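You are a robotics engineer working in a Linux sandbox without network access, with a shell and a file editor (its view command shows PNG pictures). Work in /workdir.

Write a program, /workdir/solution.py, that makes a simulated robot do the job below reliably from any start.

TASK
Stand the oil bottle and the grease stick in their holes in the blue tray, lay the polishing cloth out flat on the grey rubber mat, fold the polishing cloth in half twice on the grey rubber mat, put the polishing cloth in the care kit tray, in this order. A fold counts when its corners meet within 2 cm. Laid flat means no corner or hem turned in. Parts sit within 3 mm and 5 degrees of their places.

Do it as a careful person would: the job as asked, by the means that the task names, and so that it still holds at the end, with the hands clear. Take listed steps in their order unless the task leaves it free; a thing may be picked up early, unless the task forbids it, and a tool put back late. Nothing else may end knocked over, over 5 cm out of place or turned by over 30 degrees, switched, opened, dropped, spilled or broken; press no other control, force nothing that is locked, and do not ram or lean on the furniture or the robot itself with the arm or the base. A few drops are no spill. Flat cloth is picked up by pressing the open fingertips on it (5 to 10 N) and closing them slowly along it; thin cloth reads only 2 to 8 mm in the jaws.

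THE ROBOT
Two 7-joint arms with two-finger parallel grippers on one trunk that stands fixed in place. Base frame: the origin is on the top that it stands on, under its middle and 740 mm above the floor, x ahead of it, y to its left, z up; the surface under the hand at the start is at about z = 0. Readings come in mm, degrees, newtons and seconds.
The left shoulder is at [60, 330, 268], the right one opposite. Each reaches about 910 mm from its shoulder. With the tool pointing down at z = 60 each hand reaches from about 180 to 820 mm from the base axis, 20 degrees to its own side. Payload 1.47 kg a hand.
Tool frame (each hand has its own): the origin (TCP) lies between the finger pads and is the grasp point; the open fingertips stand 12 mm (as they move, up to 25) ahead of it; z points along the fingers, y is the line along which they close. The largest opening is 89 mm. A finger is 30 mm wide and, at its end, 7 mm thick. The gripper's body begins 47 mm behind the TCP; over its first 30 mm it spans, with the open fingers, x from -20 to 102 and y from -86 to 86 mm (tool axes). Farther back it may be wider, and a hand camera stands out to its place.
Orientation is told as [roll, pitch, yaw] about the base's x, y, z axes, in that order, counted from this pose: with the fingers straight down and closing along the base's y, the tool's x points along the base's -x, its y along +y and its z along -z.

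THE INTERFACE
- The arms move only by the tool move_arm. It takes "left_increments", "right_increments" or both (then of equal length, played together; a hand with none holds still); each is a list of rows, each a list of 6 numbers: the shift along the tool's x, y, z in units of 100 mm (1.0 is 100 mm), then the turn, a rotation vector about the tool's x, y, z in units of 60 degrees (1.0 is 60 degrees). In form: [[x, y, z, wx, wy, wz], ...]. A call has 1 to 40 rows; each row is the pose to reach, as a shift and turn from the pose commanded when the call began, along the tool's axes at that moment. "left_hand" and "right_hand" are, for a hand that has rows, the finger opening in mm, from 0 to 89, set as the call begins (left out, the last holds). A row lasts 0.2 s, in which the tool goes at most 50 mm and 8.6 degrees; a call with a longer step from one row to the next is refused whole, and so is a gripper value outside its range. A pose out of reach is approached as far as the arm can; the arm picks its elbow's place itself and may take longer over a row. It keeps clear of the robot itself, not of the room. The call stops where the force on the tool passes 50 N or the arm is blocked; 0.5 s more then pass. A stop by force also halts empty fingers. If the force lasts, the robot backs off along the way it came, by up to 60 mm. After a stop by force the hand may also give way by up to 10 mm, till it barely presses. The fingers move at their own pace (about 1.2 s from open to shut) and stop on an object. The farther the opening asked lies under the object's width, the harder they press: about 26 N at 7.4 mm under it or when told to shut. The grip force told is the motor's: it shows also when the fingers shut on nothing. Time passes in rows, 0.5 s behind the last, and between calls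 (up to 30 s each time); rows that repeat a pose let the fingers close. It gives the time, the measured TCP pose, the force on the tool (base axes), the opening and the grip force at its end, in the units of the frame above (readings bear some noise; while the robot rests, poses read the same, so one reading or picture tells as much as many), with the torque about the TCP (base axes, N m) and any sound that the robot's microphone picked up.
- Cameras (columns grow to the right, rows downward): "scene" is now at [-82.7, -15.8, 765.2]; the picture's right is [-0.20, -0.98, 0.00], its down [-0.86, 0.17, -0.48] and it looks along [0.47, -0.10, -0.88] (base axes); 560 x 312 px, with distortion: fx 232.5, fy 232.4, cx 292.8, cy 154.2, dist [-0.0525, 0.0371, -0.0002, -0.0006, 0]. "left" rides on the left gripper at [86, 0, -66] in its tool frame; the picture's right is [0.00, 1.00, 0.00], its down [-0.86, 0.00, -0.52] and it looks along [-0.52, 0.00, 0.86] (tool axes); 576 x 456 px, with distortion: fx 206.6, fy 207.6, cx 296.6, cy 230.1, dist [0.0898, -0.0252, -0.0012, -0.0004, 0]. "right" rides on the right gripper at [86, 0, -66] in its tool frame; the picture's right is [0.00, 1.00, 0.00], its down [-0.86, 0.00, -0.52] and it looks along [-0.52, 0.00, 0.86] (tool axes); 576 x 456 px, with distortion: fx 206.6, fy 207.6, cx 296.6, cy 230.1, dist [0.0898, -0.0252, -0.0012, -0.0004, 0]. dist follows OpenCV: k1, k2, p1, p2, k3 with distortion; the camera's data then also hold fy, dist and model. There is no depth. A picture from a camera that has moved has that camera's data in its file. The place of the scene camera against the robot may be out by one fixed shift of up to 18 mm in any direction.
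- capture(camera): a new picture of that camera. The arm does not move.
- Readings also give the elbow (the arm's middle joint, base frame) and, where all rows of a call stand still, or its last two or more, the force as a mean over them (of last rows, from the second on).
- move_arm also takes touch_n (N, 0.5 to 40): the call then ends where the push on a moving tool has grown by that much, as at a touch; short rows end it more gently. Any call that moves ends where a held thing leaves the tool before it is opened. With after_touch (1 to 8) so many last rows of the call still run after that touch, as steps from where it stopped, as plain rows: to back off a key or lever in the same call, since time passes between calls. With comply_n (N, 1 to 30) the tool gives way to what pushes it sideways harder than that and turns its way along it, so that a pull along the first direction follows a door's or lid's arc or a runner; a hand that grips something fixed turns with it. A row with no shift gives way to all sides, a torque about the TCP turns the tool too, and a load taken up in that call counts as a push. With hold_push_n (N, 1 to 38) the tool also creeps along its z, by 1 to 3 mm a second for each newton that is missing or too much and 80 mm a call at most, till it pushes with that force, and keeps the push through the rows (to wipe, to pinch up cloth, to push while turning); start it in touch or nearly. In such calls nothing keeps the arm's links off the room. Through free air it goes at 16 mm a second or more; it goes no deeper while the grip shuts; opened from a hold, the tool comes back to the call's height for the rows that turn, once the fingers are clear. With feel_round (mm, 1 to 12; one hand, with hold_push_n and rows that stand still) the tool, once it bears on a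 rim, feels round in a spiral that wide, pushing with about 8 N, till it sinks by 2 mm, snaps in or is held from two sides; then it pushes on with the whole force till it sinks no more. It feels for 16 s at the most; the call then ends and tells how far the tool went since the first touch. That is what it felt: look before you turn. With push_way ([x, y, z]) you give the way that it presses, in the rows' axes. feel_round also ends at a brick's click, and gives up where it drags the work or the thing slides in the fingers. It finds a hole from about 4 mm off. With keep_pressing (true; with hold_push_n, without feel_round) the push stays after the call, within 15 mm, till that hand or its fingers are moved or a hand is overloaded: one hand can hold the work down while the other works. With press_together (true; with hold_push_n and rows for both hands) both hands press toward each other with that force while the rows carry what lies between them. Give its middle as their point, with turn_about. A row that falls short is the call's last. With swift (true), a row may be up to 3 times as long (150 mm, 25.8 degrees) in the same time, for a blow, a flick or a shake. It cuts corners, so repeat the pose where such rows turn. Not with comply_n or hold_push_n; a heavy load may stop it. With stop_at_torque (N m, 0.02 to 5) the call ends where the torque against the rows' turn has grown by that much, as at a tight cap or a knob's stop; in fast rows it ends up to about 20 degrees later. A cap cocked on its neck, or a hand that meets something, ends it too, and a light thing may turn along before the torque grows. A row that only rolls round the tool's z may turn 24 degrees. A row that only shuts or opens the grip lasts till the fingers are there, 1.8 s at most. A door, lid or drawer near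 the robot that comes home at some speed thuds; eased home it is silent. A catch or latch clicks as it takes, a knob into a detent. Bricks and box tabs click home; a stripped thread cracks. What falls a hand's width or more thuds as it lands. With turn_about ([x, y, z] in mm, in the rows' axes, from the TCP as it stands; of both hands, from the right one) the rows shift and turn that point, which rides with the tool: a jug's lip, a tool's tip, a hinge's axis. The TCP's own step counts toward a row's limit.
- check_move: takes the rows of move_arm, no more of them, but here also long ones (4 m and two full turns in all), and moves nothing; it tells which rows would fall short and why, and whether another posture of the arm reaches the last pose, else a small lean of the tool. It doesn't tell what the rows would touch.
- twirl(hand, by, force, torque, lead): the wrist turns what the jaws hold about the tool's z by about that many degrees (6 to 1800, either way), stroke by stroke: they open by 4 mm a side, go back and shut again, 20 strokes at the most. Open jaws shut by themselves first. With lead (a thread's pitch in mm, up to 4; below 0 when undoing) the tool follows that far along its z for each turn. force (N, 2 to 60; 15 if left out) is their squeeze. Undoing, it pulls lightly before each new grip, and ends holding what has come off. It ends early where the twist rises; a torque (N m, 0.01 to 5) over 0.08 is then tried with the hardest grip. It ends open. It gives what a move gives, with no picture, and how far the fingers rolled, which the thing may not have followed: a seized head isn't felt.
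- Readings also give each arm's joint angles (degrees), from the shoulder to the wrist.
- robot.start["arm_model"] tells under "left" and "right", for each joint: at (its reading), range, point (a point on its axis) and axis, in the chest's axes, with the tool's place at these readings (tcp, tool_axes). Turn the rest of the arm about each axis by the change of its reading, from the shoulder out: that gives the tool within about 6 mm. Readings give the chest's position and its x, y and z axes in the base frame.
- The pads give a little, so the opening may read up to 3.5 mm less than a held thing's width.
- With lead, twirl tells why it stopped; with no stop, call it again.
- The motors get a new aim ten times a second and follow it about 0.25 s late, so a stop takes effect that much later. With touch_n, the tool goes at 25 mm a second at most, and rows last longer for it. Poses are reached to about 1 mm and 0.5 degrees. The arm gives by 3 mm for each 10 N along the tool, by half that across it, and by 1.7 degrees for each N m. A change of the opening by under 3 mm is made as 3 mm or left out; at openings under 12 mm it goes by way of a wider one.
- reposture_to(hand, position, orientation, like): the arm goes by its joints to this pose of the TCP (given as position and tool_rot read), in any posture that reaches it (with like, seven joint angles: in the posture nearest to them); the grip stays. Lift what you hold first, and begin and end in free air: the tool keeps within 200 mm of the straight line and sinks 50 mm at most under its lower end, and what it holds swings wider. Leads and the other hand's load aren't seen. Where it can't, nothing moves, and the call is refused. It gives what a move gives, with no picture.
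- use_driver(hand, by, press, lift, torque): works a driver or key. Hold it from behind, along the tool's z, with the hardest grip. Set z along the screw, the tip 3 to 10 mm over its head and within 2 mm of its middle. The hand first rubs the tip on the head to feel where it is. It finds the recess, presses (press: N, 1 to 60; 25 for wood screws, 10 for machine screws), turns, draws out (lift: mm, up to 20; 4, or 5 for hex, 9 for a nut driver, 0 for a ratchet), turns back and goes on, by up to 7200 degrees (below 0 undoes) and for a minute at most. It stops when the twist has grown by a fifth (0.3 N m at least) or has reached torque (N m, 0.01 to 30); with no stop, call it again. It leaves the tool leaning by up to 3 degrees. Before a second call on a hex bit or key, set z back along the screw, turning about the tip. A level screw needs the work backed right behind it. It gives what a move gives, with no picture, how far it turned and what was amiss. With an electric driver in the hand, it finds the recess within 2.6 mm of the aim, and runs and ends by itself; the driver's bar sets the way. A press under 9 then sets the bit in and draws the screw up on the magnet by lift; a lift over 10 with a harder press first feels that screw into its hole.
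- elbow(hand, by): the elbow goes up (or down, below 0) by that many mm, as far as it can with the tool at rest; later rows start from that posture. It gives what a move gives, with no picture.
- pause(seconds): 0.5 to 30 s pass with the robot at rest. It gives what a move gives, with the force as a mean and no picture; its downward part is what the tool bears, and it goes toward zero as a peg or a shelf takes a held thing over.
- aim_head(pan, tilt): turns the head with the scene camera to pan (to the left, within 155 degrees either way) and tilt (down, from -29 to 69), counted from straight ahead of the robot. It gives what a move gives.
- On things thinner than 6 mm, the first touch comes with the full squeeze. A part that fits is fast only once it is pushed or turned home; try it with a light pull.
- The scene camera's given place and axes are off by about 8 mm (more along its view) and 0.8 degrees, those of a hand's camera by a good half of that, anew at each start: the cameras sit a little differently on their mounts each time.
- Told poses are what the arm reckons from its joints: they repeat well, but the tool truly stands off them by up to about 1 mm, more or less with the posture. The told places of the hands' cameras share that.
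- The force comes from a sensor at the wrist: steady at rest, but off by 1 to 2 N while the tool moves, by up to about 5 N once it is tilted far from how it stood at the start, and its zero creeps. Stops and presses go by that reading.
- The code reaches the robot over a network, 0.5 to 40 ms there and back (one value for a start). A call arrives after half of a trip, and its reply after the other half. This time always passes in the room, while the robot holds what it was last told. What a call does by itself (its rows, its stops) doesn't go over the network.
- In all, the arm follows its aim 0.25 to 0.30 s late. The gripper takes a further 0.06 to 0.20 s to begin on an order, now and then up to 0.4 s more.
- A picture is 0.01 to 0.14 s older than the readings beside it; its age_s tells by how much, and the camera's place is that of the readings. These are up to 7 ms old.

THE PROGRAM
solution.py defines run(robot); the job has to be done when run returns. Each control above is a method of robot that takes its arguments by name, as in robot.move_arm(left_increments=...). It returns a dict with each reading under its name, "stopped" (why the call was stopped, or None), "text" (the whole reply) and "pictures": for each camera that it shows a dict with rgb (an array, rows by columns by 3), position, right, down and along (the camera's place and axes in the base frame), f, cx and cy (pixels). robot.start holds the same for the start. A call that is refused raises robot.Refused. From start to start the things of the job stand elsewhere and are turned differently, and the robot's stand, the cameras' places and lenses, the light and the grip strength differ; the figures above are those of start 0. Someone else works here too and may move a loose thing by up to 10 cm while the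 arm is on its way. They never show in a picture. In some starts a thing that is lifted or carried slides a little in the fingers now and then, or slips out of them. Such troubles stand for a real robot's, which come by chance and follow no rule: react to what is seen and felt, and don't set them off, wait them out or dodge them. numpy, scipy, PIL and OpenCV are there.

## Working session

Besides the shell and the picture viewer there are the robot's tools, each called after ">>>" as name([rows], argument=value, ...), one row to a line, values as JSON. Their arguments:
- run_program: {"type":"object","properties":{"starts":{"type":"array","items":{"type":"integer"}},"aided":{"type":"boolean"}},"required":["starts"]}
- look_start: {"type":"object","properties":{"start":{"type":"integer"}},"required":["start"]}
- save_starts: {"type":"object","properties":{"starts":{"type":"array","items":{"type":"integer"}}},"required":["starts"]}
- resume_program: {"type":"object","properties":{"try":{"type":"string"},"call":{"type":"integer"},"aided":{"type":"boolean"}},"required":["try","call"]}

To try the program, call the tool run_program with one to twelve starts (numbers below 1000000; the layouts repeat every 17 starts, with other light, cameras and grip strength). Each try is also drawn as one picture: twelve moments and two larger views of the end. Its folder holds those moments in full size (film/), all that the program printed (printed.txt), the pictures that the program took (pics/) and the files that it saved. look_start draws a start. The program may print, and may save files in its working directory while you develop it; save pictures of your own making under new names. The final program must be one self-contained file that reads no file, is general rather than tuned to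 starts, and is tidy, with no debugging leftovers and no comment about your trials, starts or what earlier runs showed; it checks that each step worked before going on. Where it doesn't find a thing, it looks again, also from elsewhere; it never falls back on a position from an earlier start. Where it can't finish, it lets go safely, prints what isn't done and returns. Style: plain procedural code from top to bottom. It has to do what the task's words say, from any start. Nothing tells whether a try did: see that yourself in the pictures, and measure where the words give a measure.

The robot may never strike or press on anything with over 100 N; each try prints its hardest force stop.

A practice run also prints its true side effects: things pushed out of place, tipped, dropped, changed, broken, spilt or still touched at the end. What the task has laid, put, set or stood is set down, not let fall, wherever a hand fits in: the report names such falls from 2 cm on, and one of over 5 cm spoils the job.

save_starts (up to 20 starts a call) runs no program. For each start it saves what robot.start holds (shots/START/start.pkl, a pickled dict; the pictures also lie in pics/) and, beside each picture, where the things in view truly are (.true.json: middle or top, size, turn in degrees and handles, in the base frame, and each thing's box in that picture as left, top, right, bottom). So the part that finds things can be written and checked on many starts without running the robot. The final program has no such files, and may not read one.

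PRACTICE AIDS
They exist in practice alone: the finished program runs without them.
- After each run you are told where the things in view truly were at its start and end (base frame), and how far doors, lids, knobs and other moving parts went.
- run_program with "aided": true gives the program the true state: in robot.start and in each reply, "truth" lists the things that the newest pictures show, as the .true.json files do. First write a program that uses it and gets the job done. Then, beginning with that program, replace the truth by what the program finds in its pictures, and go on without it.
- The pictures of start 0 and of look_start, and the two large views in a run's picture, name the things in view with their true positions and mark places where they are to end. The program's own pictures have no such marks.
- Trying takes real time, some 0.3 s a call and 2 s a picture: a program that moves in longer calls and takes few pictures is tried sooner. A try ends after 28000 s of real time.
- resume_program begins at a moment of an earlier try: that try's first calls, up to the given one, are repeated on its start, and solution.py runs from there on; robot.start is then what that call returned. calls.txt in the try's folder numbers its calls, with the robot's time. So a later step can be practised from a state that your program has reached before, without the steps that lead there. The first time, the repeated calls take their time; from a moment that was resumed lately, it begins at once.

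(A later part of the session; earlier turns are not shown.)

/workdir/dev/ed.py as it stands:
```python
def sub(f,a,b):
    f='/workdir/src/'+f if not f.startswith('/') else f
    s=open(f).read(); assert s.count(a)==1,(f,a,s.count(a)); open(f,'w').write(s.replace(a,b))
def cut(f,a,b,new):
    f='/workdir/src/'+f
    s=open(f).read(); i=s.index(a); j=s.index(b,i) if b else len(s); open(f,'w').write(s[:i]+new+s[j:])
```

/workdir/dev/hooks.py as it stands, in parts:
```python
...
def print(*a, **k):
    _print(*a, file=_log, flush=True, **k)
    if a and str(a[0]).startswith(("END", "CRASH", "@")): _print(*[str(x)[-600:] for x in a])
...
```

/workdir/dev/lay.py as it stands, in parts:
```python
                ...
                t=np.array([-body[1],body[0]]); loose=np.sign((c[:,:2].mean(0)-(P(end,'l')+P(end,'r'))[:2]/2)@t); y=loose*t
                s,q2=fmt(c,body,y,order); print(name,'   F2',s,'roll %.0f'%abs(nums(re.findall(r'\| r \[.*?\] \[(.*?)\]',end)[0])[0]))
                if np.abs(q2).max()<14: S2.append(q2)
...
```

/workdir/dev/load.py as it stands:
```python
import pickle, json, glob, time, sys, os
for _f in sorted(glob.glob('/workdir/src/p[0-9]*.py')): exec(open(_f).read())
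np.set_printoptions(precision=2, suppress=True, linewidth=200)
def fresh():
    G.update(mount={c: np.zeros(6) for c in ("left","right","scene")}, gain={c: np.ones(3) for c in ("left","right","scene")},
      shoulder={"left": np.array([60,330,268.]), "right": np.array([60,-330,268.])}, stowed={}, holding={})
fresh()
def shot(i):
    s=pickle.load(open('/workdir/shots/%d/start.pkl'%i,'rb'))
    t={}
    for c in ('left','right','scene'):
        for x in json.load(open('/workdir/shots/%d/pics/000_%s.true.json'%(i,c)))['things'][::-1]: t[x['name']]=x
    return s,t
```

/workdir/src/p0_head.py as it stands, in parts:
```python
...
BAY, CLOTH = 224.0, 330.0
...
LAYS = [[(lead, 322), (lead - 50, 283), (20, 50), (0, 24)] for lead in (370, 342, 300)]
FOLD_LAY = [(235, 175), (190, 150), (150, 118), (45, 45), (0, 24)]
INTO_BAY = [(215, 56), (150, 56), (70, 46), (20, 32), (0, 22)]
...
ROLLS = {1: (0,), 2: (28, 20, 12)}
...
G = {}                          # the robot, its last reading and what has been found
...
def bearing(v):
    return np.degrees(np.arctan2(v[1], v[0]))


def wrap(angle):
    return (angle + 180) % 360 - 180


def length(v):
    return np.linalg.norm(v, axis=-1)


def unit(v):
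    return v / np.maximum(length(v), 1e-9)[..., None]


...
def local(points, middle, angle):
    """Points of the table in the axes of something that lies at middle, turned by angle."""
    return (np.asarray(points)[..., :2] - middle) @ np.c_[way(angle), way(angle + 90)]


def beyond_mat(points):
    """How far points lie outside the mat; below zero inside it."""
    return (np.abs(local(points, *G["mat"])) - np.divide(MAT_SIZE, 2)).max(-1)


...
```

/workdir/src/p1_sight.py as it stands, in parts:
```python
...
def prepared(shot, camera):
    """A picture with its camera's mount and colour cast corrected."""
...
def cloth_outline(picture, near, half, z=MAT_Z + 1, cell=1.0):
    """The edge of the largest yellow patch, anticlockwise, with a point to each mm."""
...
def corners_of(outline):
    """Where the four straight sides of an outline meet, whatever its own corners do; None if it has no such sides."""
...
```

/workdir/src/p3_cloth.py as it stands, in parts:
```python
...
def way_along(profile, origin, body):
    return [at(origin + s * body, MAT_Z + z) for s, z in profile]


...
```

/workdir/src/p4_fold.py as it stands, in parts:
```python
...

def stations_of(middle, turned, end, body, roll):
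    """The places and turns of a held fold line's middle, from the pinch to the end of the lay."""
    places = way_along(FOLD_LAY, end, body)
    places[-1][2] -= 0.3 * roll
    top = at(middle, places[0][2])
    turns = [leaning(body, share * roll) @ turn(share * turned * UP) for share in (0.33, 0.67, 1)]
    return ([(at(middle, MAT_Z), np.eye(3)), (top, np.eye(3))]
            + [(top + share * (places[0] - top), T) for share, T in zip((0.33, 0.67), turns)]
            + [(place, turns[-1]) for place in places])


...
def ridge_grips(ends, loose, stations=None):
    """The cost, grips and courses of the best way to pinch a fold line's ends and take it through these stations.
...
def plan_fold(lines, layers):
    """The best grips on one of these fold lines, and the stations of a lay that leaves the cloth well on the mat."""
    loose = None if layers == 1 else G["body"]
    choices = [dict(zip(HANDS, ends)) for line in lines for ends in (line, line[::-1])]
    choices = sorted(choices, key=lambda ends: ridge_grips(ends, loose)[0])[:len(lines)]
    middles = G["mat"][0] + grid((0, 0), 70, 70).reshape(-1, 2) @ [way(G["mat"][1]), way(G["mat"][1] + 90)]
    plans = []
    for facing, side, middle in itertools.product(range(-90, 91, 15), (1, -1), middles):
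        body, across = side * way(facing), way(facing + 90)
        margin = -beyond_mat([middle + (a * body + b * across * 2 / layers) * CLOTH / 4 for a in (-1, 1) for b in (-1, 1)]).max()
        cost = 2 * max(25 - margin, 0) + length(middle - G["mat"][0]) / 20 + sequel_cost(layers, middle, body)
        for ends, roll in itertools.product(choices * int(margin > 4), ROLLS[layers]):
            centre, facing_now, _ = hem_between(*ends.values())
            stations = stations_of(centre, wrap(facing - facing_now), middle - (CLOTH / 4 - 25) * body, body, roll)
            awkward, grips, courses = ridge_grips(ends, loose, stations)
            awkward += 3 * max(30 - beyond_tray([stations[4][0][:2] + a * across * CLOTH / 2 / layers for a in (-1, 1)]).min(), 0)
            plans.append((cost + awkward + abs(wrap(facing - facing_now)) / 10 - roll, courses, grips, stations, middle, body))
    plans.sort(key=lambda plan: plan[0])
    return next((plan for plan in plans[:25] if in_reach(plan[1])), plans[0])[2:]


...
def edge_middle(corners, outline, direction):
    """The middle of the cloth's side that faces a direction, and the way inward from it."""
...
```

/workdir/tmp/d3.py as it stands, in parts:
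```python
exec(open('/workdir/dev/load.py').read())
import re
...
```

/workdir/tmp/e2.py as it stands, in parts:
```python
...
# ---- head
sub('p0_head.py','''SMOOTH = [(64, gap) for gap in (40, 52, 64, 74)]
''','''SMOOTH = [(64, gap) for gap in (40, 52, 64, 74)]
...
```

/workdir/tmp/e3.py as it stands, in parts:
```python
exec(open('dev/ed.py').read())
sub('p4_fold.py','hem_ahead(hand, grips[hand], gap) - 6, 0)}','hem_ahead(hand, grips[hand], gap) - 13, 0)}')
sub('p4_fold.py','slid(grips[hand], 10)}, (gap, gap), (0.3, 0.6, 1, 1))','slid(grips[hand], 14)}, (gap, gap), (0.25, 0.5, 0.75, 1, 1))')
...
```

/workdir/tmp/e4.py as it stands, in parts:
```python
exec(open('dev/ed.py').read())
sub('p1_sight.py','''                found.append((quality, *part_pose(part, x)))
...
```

```bash
cd /workdir; python3 dev/tv2.py 4 260 1.6 $(ls runs/084_start3/v0{39,43,47,51,55,59,63,70}_*.pkl); awk '/# shaken/{f=1} f' runs/084_start3/log.txt | sed -n 1,52p | cut -c1-300
```

```text
# shaken t327 C [[482,64,4],[149,62,11],[132,386,4],[465,390,9]] top 21 open 0.95
>> shake_out (<>, <(844, 2)>) -> None (cpu 3.1, real 701)
  328.3 move_arm<travel | r [443.4  70.1 150.4] [  -1    0 -135] F[0 0 0] g73.2/0  
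  332.3 move_arm<travel | r [ 402.3 -491.   298.9] [  0   0 150] F[0 0 0] g88.8/0  
  333.3 move_arm<travel | l [444.3 379.4 149.8] [  1   0 134] F[1 0 1] g74.0/0  
  335.8 move_arm<travel | l [336.1 159.4 346.4] [  0   0 135] F[ 0 -1  0] g88.8/0  
  PIC v039_l_look_at_cloth-find_cloth-flatt
# FLAT? [324. 333. 327. 315.] mat -6 t336 C [[482,64,4],[149,62,11],[132,386,4],[465,390,9]] top 21 open 0.95
  338.8 move_arm<travel | l [404.1 490.9 300.8] [   0    0 -178] F[0 0 1] g88.8/0  
>> in_reach ({left: (([455.2 380.1 172.3], <(3, 3)>), ([455.2 380.1  25.3], <(3, 3)>)), right: (([471.7  74.2 172.3], <(3, 3)>), ([471.7  74.2  25.3], <(3, 3)>))}) -> True (cpu 0.0, real 714)
>> plan_relay (<>, <(1311, 2)>) -> ({left: ([465.2 391.3], [-0.7 -0.7], 138.09), right: ([482.9  64.2], [-0.7  0.7], 228.09)}, -1) (cpu 0.1, real 714)
  343.2 move_arm<travel | l [455.  379.6 113.1] [  0   0 138] F[0 0 1] g54.0/0 | r [471.2  73.5 110.6] [   0    0 -132] F[0 0 0] g54.0/0  
  PIC v040_l_pinch_corners-lay_again-flatte
  PIC v041_r_pinch_corners-lay_again-flatte
>> tip_near (<>, [465.2 391.3], [-0.7 -0.7], 25) -> [463.6 390.5] (cpu 0.0, real 720)
>> tip_near (<>, [482.9  64.2], [-0.7  0.7], 25) -> [482.7  64.7] (cpu 0.0, real 720)
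>> on_one_level (<>, ([463.6 390.5], [-0.7 -0.7], 138.09)) -> ([461.6 388.2], [-0.7 -0.7], 138.09) (cpu 0.0, real 720)
>> on_one_level (<>, ([482.7  64.7], [-0.7  0.7], 228.09)) -> ([471.6  74.7], [-0.7  0.7], 228.09) (cpu 0.0, real 720)
  345.4 move_arm<close_on | l [452.7 377.6  32.6] [  1   0 138] F[ 0 -1  1] g54.0/0 | r [461.   84.2  33. ] [  -1    0 -132] F[0 0 1] g54.0/0  C [[482,64,4],[149,62,11],[132,386,4],[465,390,9]] top 21 open 0.95
  347.1 move_arm<press_on | l [453.3 377.8  25.7] [  1   0 138] F[-1 -1  7] g54.4/1 | r [461.7  84.3  25.9] [  -1    0 -132] F[-2 -3 10] g54.8/2  C [[483,65,2],[149,62,11],[132,386,4],[465,390,9]] top 21 open 0.95
  348.1 move_arm<press_on | l [453.6 377.9  25.6] [  1   0 138] F[-3  1 10] g54.8/2 | r [461.7  84.3  26. ] [  -1    0 -132] F[-2 -2  8] g54.4/2  C [[483,65,2],[149,62,11],[132,386,4],[465,390,9]] top 21 open 0.95
  349.1 move_arm<close_on | l [449.6 372.7  27.8] [  1   0 138] F[0 2 7] g38.0/1 | r [463.   86.4  29. ] [  -1    0 -132] F[ 5 -5 10] g38.8/5  C [[480,70,3],[150,62,11],[132,386,4],[461,386,9]] top 21 open 0.96
  350.6 move_arm<close_on | l [445.4 368.   28.6] [  2   0 138] F[-1  2 11] g22.8/1 | r [456.5  92.2  29.9] [  -1    1 -132] F[ 4 -3  9] g26.0/3  C [[475,74,3],[150,62,11],[132,386,4],[451,374,13]] top 21 open 0.95
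  352.4 move_arm<close_on | l [443.6 365.3  28.9] [  4   0 138] F[3 2 6] g13.2/0 | r [449.4  99.1  30. ] [  -3    1 -132] F[0 0 9] g12.8/0  C [[463,86,3],[150,62,11],[132,386,4],[447,368,13]] top 20 open 0.94
  353.9 move_arm<close_on | l [440.3 361.4  28.5] [  4   1 138] F[2 2 8] g2.8/12 | r [448.4  99.4  29.5] [  -2    1 -132] F[ 5 -3  9] g2.8/4  C [[459,90,3],[150,62,11],[132,386,4],[440,361,13]] top 20 open 0.93
  354.9 move_arm<take_up | l [436.5 359.   37.5] [  5   0 138] F[ 0 -1  0] g2.8/12 | r [443.  100.8  38. ] [  -3    0 -132] F[0 0 1] g2.0/3  C [[461,97,11],[150,62,11],[132,386,4],[436,358,22]] top 27 open 0.93
>> close_on ({left: ([463.6 390.5], [-0.7 -0.7], 138.09), right: ([482.7  64.7], [-0.7  0.7], 228.09)}, {left: <>, right: <>}, 8) -> None (cpu 0.1, real 758)
>> pinch_corners ({left: ([463.6 390.5], [-0.7 -0.7], 138.09), right: ([482.7  64.7], [-0.7  0.7], 228.09)}) -> None (cpu 0.2, real 758)
  357.6 move_arm<carry_hem | l [325.5 351.8 348.4] [  0   0 138] F[ 0 -1  0] g2.8/12 | r [331.3 101.9 348.4] [   0    0 -132] F[0 0 0] g1.6/28  C [[348,99,324],[311,105,8],[331,429,46],[326,352,333]] top 338 open 0.21
  360.2 move_arm<carry_hem | l [399.4 124.4 365.3] [  0   0 137] F[ 0 -1  0] g2.8/12 | r [ 400.1 -125.5  364.1] [   0    0 -133] F[0 0 0] g1.6/28  C [[417,-128,340],[401,-113,18],[398,211,62],[400,124,350]] top 355 open 0.20
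  362.1 move_arm<carry_hem | l [399.3 147.2 365.2] [  0   0 137] F[ 0 -1  0] g2.8/12 | r [ 400.7 -147.6  365. ] [   0    0 -133] F[0 0 0] g1.6/28 stopped in row 7 (right hand): the force on the tool changed by as much as was asked; the  C [[410,-157,339],[417,-108,17],[379,214,58],[400,147,350]] top
>> stretch () -> 286.93 (cpu 0.0, real 791)
  365.7 move_arm<carry_hem | l [149.2 376.8 345.9] [ 33 -11 133] F[ 1 -2  0] g2.8/12 | r [134.4  83.4 351. ] [   0    0 -134] F[0 0 0] g1.6/28  C [[144,75,325],[173,114,4],[147,444,43],[142,373,333]] top 341 open 0.14
  369.4 move_arm<carry_hem | l [436.6 368.6  53.5] [  0   0 136] F[ 0 -1  0] g2.8/12 | r [434.9  80.5  52.6] [   0    0 -133] F[0 0 0] g1.6/28  C [[446,72,24],[174,109,4],[149,424,1],[437,369,38]] top 43 open 0.91
  371.4 move_arm<release | l [436.  368.3  53.1] [  0   0 136] F[0 0 0] g44.4/0 | r [434.5  80.9  52.3] [   0    0 -133] F[0 0 0] g45.2/0  C [[462,74,8],[175,109,4],[149,424,1],[468,387,9]] top 20 open 0.95
  372.2 move_arm<travel | l [435.6 368.1  80.2] [  0   0 136] F[ 0 -1  0] g44.4/0  
  372.9 move_arm<travel | r [434.3  80.6  80. ] [   0    0 -133] F[0 0 1] g45.2/0  
  374.1 move_arm<travel | l [434.1 366.2  82.7] [  0   0 136] F[ 0 -1  0] g39.6/0 | r [432.6  83.   82.5] [   0    0 -133] F[0 0 0] g39.2/0  
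  375.9 move_arm<smooth | l [434.6 366.5  37. ] [  0   0 136] F[ 0 -1  0] g39.6/0 | r [432.5  82.4  37.3] [   0    0 -133] F[0 0 0] g39.2/0  C [[462,74,8],[175,109,4],[149,424,1],[467,387,10]] top 20 open 0.95
  377.6 move_arm<press_on | l [434.7 366.8  28.5] [  0   0 136] F[-2  0  8] g40.4/2 | r [432.6  83.1  28.5] [   0    0 -133] F[-4 -4 10] g40.0/1  C [[463,74,3],[175,109,4],[149,424,1],[462,383,14]] top 20 open 0.95
  378.6 move_arm<press_on | l [434.7 366.8  28.4] [  0   0 136] F[-3  0 10] g40.4/2 | r [432.6  83.1  28.5] [   0    0 -133] F[-3 -4  9] g40.0/1  C [[463,74,3],[175,109,4],[149,424,1],[462,383,14]] top 20 open 0.95
  379.6 move_arm<press_on | l [434.6 366.7  28.5] [  0   0 136] F[-2 -1  8] g40.0/1 | r [432.8  83.   28.6] [   0    0 -133] F[-3 -3  9] g39.6/0  C [[463,74,3],[175,109,4],[149,424,1],[462,383,14]] top 20 open 0.95
  380.6 move_arm<smooth | l [438.2 369.9  26.5] [  0   0 136] F[-2  0  7] g52.8/0 | r [436.5  80.1  26.5] [   0    0 -133] F[-2  0  7] g52.0/0  C [[466,72,3],[175,109,4],[149,424,1],[468,388,14]] top 20 open 0.95
  381.5 move_arm<smooth | l [442.2 374.3  23.9] [  0   0 136] F[-2 -2  8] g64.4/2 | r [440.3  76.4  23.5] [  -1    0 -133] F[-3  0  8] g64.8/2  C [[465,72,8],[175,109,4],[149,424,1],[481,399,5]] top 20 open 0.95
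  382.5 move_arm<smooth | l [445.  377.3  21. ] [  1   0 136] F[-4 -2  8] g75.2/3 | r [443.4  73.7  20.4] [  -1    0 -133] F[-3  0  8] g75.2/2  C [[465,72,8],[175,109,4],[149,424,1],[481,399,3]] top 20 open 0.95
  383.4 move_arm<smooth | l [444.9 378.9  76.2] [  1   0 136] F[ 0 -1  1] g73.6/0 | r [444.5  71.6  74.4] [  -1    0 -133] F[0 0 0] g74.0/0 stopped in row 2 (left hand): the held thing left the tool; the commanded pose is now the  C [[465,72,7],[175,109,4],[149,424,1],[478,397,11]] top 20 open 0.95
  384.2 move_arm<smooth | l [445.5 377.5  80.9] [  1   0 136] F[ 0 -1  0] g73.6/0 | r [443.8  73.6  81.3] [  -1    0 -133] F[0 0 0] g74.0/0  C [[465,72,7],[175,109,4],[149,424,1],[478,397,11]] top 20 open 0.95
>> smooth ({left: ([464.5 397.9], [-0.7 -0.7], 136.40), right: ([464.3  52.7], [-0.7  0.7], -133.30)}) -> None (cpu 0.1, real 867)
>> lay_flat (-1, 286.93) -> None (cpu 0.2, real 867)
# relaid t384 C [[465,72,7],[175,109,4],[149,424,1],[478,397,11]] top 20 open 0.95
  385.2 move_arm<travel | r [442.6  73.4 148.5] [  -1    0 -133] F[0 0 0] g74.0/0  
  389.4 move_arm<travel | r [ 406.5 -489.7  302.2] [  0   0 150] F[0 0 1] g88.8/0  
```

View /workdir/tmp/a.png

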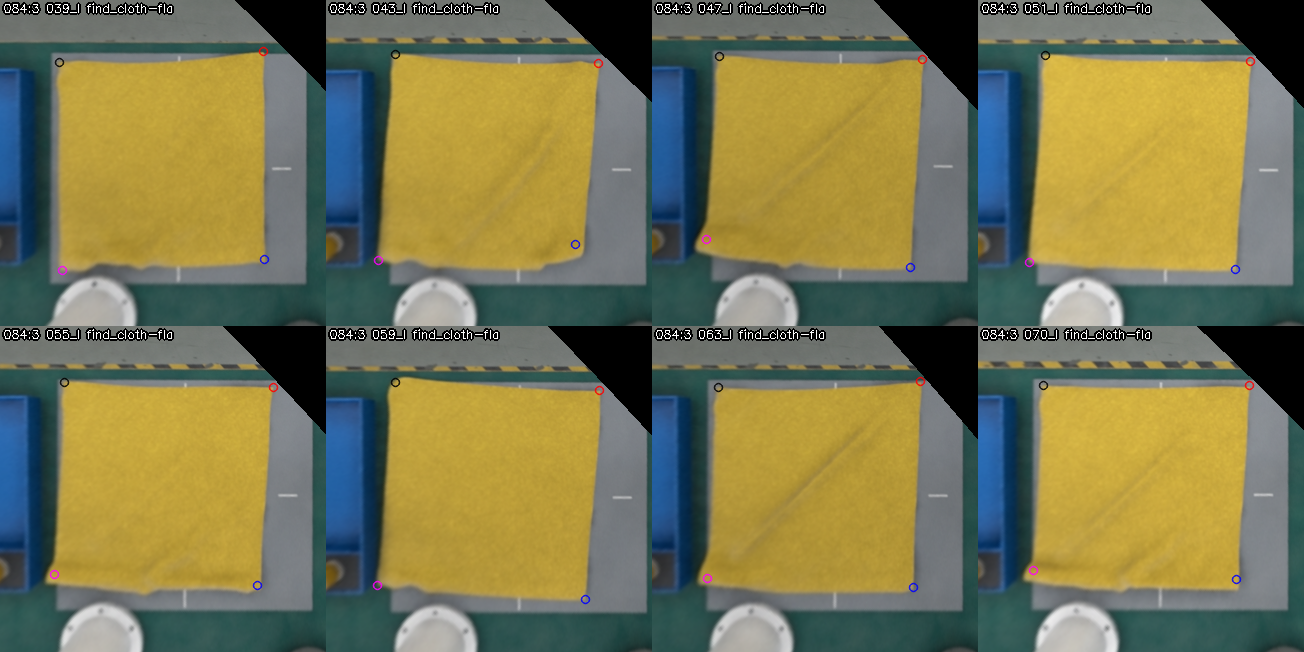

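```bash
cd /workdir; for s in 13 15; do grep -n -B14 "no free corner of the cloth was seen" runs/084_start$s/log.txt | grep -E "PIC|drag_out|pinch_edge|trail_out|Trouble" | cut -c1-260; done
```

```text
205->> pinch_edge (<>, <(951, 2)>) -> left (cpu 0.4, real 714)
206-  317.6 move_arm<drag_out | l [445.3 233.2  68.2] [  0   0 135] F[0 0 1] g4.1/6  C [[454,199,17],[429,170,34],[444,133,11],[341,144,1]] top 79 open 0.21
207-  318.4 move_arm<drag_out | l [450.9 244.   57.8] [  0   0 138] F[0 0 0] g4.1/6  C [[460,206,18],[435,177,33],[443,132,11],[340,147,1]] top 69 open 0.22
208->> drag_out (left) -> [301.3 -15.3] (cpu 0.8, real 775)
210-  PIC v035_r_look_at_cloth-pinch_tip-shake_
213:Trouble: no free corner of the cloth was seen
272->> pinch_edge (<>, <(737, 2)>) -> left (cpu 0.3, real 992)
273-  401.8 move_arm<drag_out | l [300.6 242.3  58.3] [  0   0 130] F[0 0 0] g2.4/11  C [[297,34,11],[312,42,4],[343,92,39],[335,175,25]] top 58 open 0.21
274->> drag_out (left) -> [301.1 -57.4] (cpu 0.8, real 1039)
276-  PIC v041_r_look_at_cloth-pinch_tip-shake_
279:Trouble: no free corner of the cloth was seen
301->> pinch_edge (<>, <(732, 2)>) -> left (cpu 0.3, real 1121)
302-  437.9 move_arm<drag_out | l [300.6 242.4  58.1] [  0   0 130] F[0 0 0] g2.9/6  C [[265,117,44],[298,58,4],[235,93,32],[333,105,15]] top 64 open 0.20
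303->> drag_out (left) -> [301.1 -57.4] (cpu 0.9, real 1172)
306-  PIC v045_r_look_at_cloth-pinch_tip-shake_
309:Trouble: no free corner of the cloth was seen
332->> pinch_edge (<>, <(624, 2)>) -> left (cpu 0.3, real 1293)
333-  483.8 move_arm<drag_out | l [301.5 242.6  57.5] [  0   0 130] F[0 0 0] g6.7/5  C [[233,182,24],[241,112,1],[356,58,9],[310,136,24]] top 74 open 0.23
334->> drag_out (left) -> [301.1 -57.4] (cpu 1.0, real 1343)
336-  PIC v049_r_look_at_cloth-pinch_tip-shake_
339:Trouble: no free corner of the cloth was seen
```

```bash
cd /workdir; python3 dev/tv2.py 4 230 1.4 runs/084_start13/v0{32,33,35,36}_*.pkl runs/084_start15/v0{39,41,43,45,47,49,51,53}_*.pkl; ls runs/084_start15/v0[345]*.pkl | xargs -n1 basename | cut -c1-28 | tr '\n' ' '; grep -n -B6 -A3 "lost its hold" runs/084_start15/log.txt runs/084_start12/log.txt | cut -c1-330 | head -50
```

```text
v030_l_pinch_corners-pinch_t v031_r_look_at_cloth-pinch_t v032_r_pinch_corners-pinch_t v033_l_look_at_cloth-pinch_t v034_l_pinch_corners-pinch_t v035_l_look_at_cloth-find_cl v036_l_pinch_corners-lay_aga v037_r_pinch_corners-lay_aga v038_r_look_at_cloth-find_cl v039_l_look_at_cloth-find_cl v040_l_pinch_edge-shake_out- v041_r_look_at_cloth-pinch_t v042_s_survey-find_cloth-fla v043_l_look_at_cloth-find_cl v044_l_pinch_edge-shake_out- v045_r_look_at_cloth-pinch_t v046_s_survey-find_cloth-fla v047_l_look_at_cloth-find_cl v048_l_pinch_edge-shake_out- v049_r_look_at_cloth-pinch_t v050_s_survey-find_cloth-fla v051_l_look_at_cloth-find_cl v052_l_pinch_edge-shake_out- v053_r_look_at_cloth-pinch_t v054_r_pinch_corners-pinch_t v055_l_look_at_cloth-pinch_t v056_l_pinch_corners-pinch_t v057_l_look_at_cloth-find_cl v058_l_pinch_corners-lay_aga v059_r_pinch_corners-lay_aga runs/084_start15/log.txt-238-  350.4 move_arm<take_up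 | l [250.8 -43.1  40.2] [  4   0 -86] F[0 0 0] g1.9/28 | r [ 454.6 -170.4   39.9] [  -2    0 -176] F[0 0 0] g1.2/8  C [[441,-213,18],[251,-35,27],[432,208,4],[616,-22,4]] top 38 open 0.89
runs/084_start15/log.txt-239->> close_on ({left: ([211.4 -46.3], [1.  0.1], -85.78), right: ([ 461.6 -256.7], [-0.1  1. ], -175.78)}, {left: <>, right: <>}, 8) -> None (cpu 0.1, real 865)
runs/084_start15/log.txt-240->> pinch_corners ({left: ([211.4 -46.3], [1.  0.1], -85.78), right: ([ 461.6 -256.7], [-0.1  1. ], -175.78)}) -> None (cpu 0.3, real 865)
runs/084_start15/log.txt-241-  352.7 move_arm<carry_hem | l [314.   48.8 348.4] [  0   0 -86] F[0 0 0] g1.9/28 | r [510.6 -73.8 346.7] [   0    0 -176] F[0 0 0] g1.2/8  C [[531,-105,290],[313,57,335],[249,46,46],[500,-115,35]] top 346 open 0.21
runs/084_start15/log.txt-242-  355.3 move_arm<carry_hem | l [399.8 115.  364.8] [   0    0 -144] F[0 0 0] g1.9/28 | r [ 400.  -115.7  365.9] [  0   0 126] F[0 0 0] g1.2/7  C [[381,-147,306],[406,120,352],[391,166,55],[394,-136,53]] top 362 open 0.19
runs/084_start15/log.txt-243-  357.0 move_arm<carry_hem | l [399.9 145.  365.6] [   0    0 -144] F[0 0 0] g1.9/28 | r [ 400.2 -145.4  365.4] [  0   0 126] F[0 0 0] g0.0/0 stopped in row 7 (right hand): the held thing left the tool; the commanded pose is now the C [[373,259,93],[406,150,352],[453,282,75],[418,-11,4]] top 363 open
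runs/084_start15/log.txt:244:!! stretch raised the right hand lost its hold
runs/084_start15/log.txt:245:!! flatten raised the right hand lost its hold
runs/084_start15/log.txt:246:Trouble: the right hand lost its hold
runs/084_start15/log.txt-247-  358.8 move_arm<to_height | l [399.9 144.9 130.3] [   0    0 -144] F[0 0 0] g1.9/28  C [[331,216,1],[406,150,117],[497,159,4],[417,-11,5]] top 128 open 0.22
runs/084_start15/log.txt-248-  362.9 move_arm<to_height | l [400.2 145.3  44.7] [   0    0 -144] F[0 0 0] g1.9/28  C [[331,216,1],[406,151,32],[496,164,5],[417,-11,4]] top 53 open 0.22
runs/084_start15/log.txt-249-  364.9 move_arm<open_and_leave | l [400.2 145.3  44.8] [   0    0 -144] F[0 0 0] g49.9/0  C [[331,216,1],[414,140,49],[496,164,4],[417,-11,4]] top 53 open 0.22
--
runs/084_start12/log.txt-200-  306.6 move_arm<press_on | l [283.5 -17.   25.8] [  1   0 -89] F[-2  2  8] g54.3/2 | r [ 509.4 -215.8   26.2] [  -1    0 -178] F[-4 -2  9] g54.3/1  C [[510,217,4],[658,8,5],[509,-246,2],[269,-15,4]] top 24 open 0.96
runs/084_start12/log.txt-201-  308.0 move_arm<close_on | l [291.2 -17.   27.8] [  2   0 -88] F[-3  1  7] g37.2/2 | r [ 511.2 -211.7   29.3] [  -1    0 -179] F[-1 -6 10] g37.2/4  C [[510,217,4],[658,8,5],[511,-240,3],[275,-15,4]] top 24 open 0.96
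runs/084_start12/log.txt-202-  309.5 move_arm<close_on | l [297.2 -16.6  28.7] [  2   0 -88] F[-2  2  9] g24.4/1 | r [ 511.4 -204.9   30. ] [  -1    0 -179] F[ 0 -6  9] g25.2/4  C [[510,217,4],[658,8,5],[510,-231,3],[287,-15,4]] top 24 open 0.95
runs/084_start12/log.txt-203-  310.6 move_arm<close_on | l [305.  -16.6  28.7] [  3   0 -88] F[0 2 8] g6.0/3 | r [ 510.6 -199.5   30.3] [  -2    0 -179] F[-2 -5  9] g11.6/1  C [[510,217,4],[658,8,5],[509,-218,3],[304,-14,5]] top 24 open 0.93
runs/084_start12/log.txt-204-  312.0 move_arm<close_on | l [307.7 -17.1  28.3] [  4   0 -89] F[-11   6  21] g2.3/28 | r [ 510.4 -195.    29.5] [  -3    0 -178] F[ 0 -5  7] g1.6/2  C [[510,217,4],[658,8,5],[509,-208,3],[309,-15,5]] top 24 open 0.92
runs/084_start12/log.txt-205-  312.9 move_arm<take_up | l [307.6 -16.   38.6] [  4   0 -89] F[0 0 0] g2.3/28 | r [ 508.4 -190.6   39.9] [  -3    0 -178] F[0 0 0] g0.0/9 stopped in row 2 (right hand): the held thing left the tool; the commanded pose is now the C [[510,217,4],[658,8,5],[509,-232,4],[308,-14,15]] top 27 open 0.93
runs/084_start12/log.txt:206:!! close_on raised the right hand lost its hold
runs/084_start12/log.txt:207:!! pinch_corners raised the right hand lost its hold
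runs/084_start12/log.txt:208:!! flatten raised the right hand lost its hold
runs/084_start12/log.txt:209:Trouble: the right hand lost its hold
runs/084_start12/log.txt-210-  314.9 move_arm<open_and_leave | l [307.6 -16.1  38.6] [  4   0 -89] F[0 0 0] g49.7/0  C [[510,217,4],[658,8,5],[509,-232,4],[290,-11,5]] top 24 open 0.94
runs/084_start12/log.txt-211-  316.0 move_arm<to_height | l [307.5 -15.3 149.7] [  4   0 -89] F[0 0 0] g49.7/0  C [[510,217,4],[658,8,5],[509,-232,4],[290,-11,5]] top 24 open 0.94
runs/084_start12/log.txt-212-  318.0 move_arm<open_and_leave | r [ 508.2 -190.5   39.7] [  -3    0 -178] F[0 0 0] g49.7/0  C [[510,217,4],[658,8,5],[509,-232,4],[290,-11,5]] top 24 open 0.94
```

View /workdir/tmp/a.png

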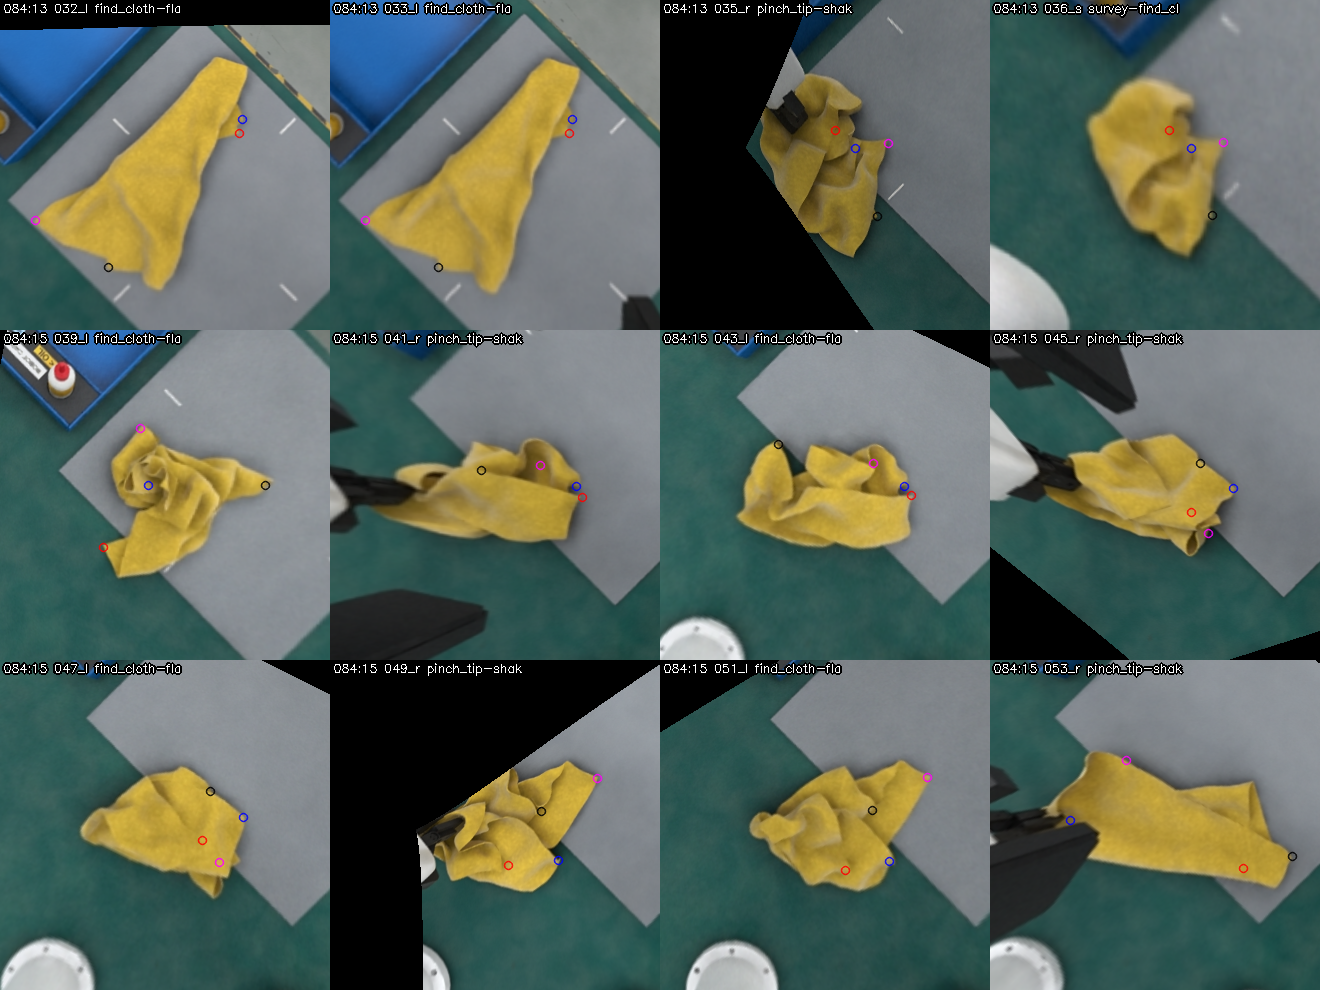

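```bash
cd /workdir; cp -r src old/src_084; python3 - <<'E'
exec(open('dev/ed.py').read())
sub('p0_head.py','FOLD_LAY = [(235, 175), (190, 150), (150, 118), (45, 45), (0, 24)]',
 'FOLD_LAYS = [[(lead, 170), (lead - 15, 150), (0.72 * lead, 130), (0.47 * lead, 94), (45, 43), (0, 24)] for lead in (320, 290, 260, 230)]')
sub('p4_fold.py','def stations_of(middle, turned, end, body, roll):','def stations_of(middle, turned, lay, end, body, roll):')
sub('p4_fold.py','way_along(FOLD_LAY, end, body)','way_along(lay, end, body)')
sub('p4_fold.py','for ends, roll in itertools.product(choices * int(margin > 4), ROLLS[layers]):','for ends, roll, lay in itertools.product(choices * int(margin > 4), ROLLS[layers], FOLD_LAYS):')
sub('p4_fold.py','wrap(facing - facing_now), middle - (CLOTH / 4 - 25) * body, body, roll)','wrap(facing - facing_now), lay, middle - (CLOTH / 4 - 25) * body, body, roll)')
sub('p4_fold.py','abs(wrap(facing - facing_now)) / 10 - roll, courses','abs(wrap(facing - facing_now)) / 10 - roll - lay[0][0] / 3, courses')
E
cat > tmp/pf.py <<'E'
exec(open('/workdir/dev/load.py').read())
def in_reach(g): return True
for r in sys.argv[1:]:
    fs=[f for f in sorted(glob.glob('runs/%s/v*find_cloth-lying*.pkl'%r))]
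    for f in fs:
        d=pickle.load(open(f,'rb')); n=d['G']['folds']
        if n not in (0,1): continue
        G.update(d['G']); G['reading']=d['reading']; pic=prepared(d['pic'],d['cam']); o=cloth_outline(pic,G['cloth'],420); c=corners_of(o)
        if c is None: continue
        layers=n+1
        directions = unit(np.diff(c[:3], axis=0)) if layers == 1 else [G["body"]]
        lines = [[edge_middle(c, o, a * direction)[0] for a in (1, -1)] for direction in directions]
        T=time.time(); grips,st,middle,body=plan_fold(lines,layers)
        cost=ridge_grips({h:g[0] for h,g in grips.items()},None if layers==1 else G['body'],st)[0]
        print(r,layers,'lead %.0f'%length((st[4][0]-st[-1][0])[:2]),'middle',local(middle,*G['mat']).round(),'body %.0f'%bearing(body),'roll %.0f'%np.degrees(np.arccos(st[-1][1][2,2])),'start',st[4][0][:2].round(),'beyond mat %.0f'%beyond_mat(st[5][0]),'cost %.0f'%cost,'%.1fs'%(time.time()-T))
E
python3 tmp/pf.py 084_start4 084_start14 084_start1 084_start5; grep -h "^>> plan_fold" runs/084_start{4,14,1,5}/log.txt | grep -o "\[[^]]*\], \[[^]]*\]) (cpu.*"
```

```text
084_start4 1 lead 290 middle [0. 0.] body 120 roll 0 start [375. 205.] beyond mat 25 cost 33 5.7s
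084_start4 2 lead 320 middle [0. 0.] body -180 roll 28 start [229.   4.] beyond mat -9 cost 36 5.1s
084_start14 1 lead 290 middle [0. 0.] body 120 roll 0 start [375. 205.] beyond mat 25 cost 34 5.3s
084_start14 2 lead 320 middle [0. 0.] body -180 roll 28 start [228.   3.] beyond mat -10 cost 36 5.7s
084_start1 1 lead 230 middle [0. 0.] body 120 roll 0 start [335. 154.] beyond mat -33 cost 21 5.5s
084_start1 2 lead 290 middle [0. 0.] body -180 roll 28 start [189.   4.] beyond mat -31 cost 37 6.6s
084_start5 1 lead 230 middle [0. 0.] body 120 roll 0 start [335. 154.] beyond mat -33 cost 21 5.6s
084_start5 2 lead 290 middle [0. 0.] body -180 roll 28 start [189.   4.] beyond mat -31 cost 37 6.5s
[491.5   3.8], [-0.5  0.9]) (cpu 1.4, real 1010)
[491.5   3.8], [-1. -0.]) (cpu 1.4, real 1121)
[490.8   3.4], [-0.5  0.9]) (cpu 1.0, real 1868)
[490.8   3.4], [-1. -0.]) (cpu 1.5, real 1969)
[421.3   4.4], [-0.5  0.9]) (cpu 1.3, real 1441)
[421.3   4.4], [-1. -0.]) (cpu 1.5, real 1538)
[421.2   4.3], [-0.5  0.9]) (cpu 1.4, real 978)
[421.2   4.3], [-1. -0.]) (cpu 1.4, real 1095)
```

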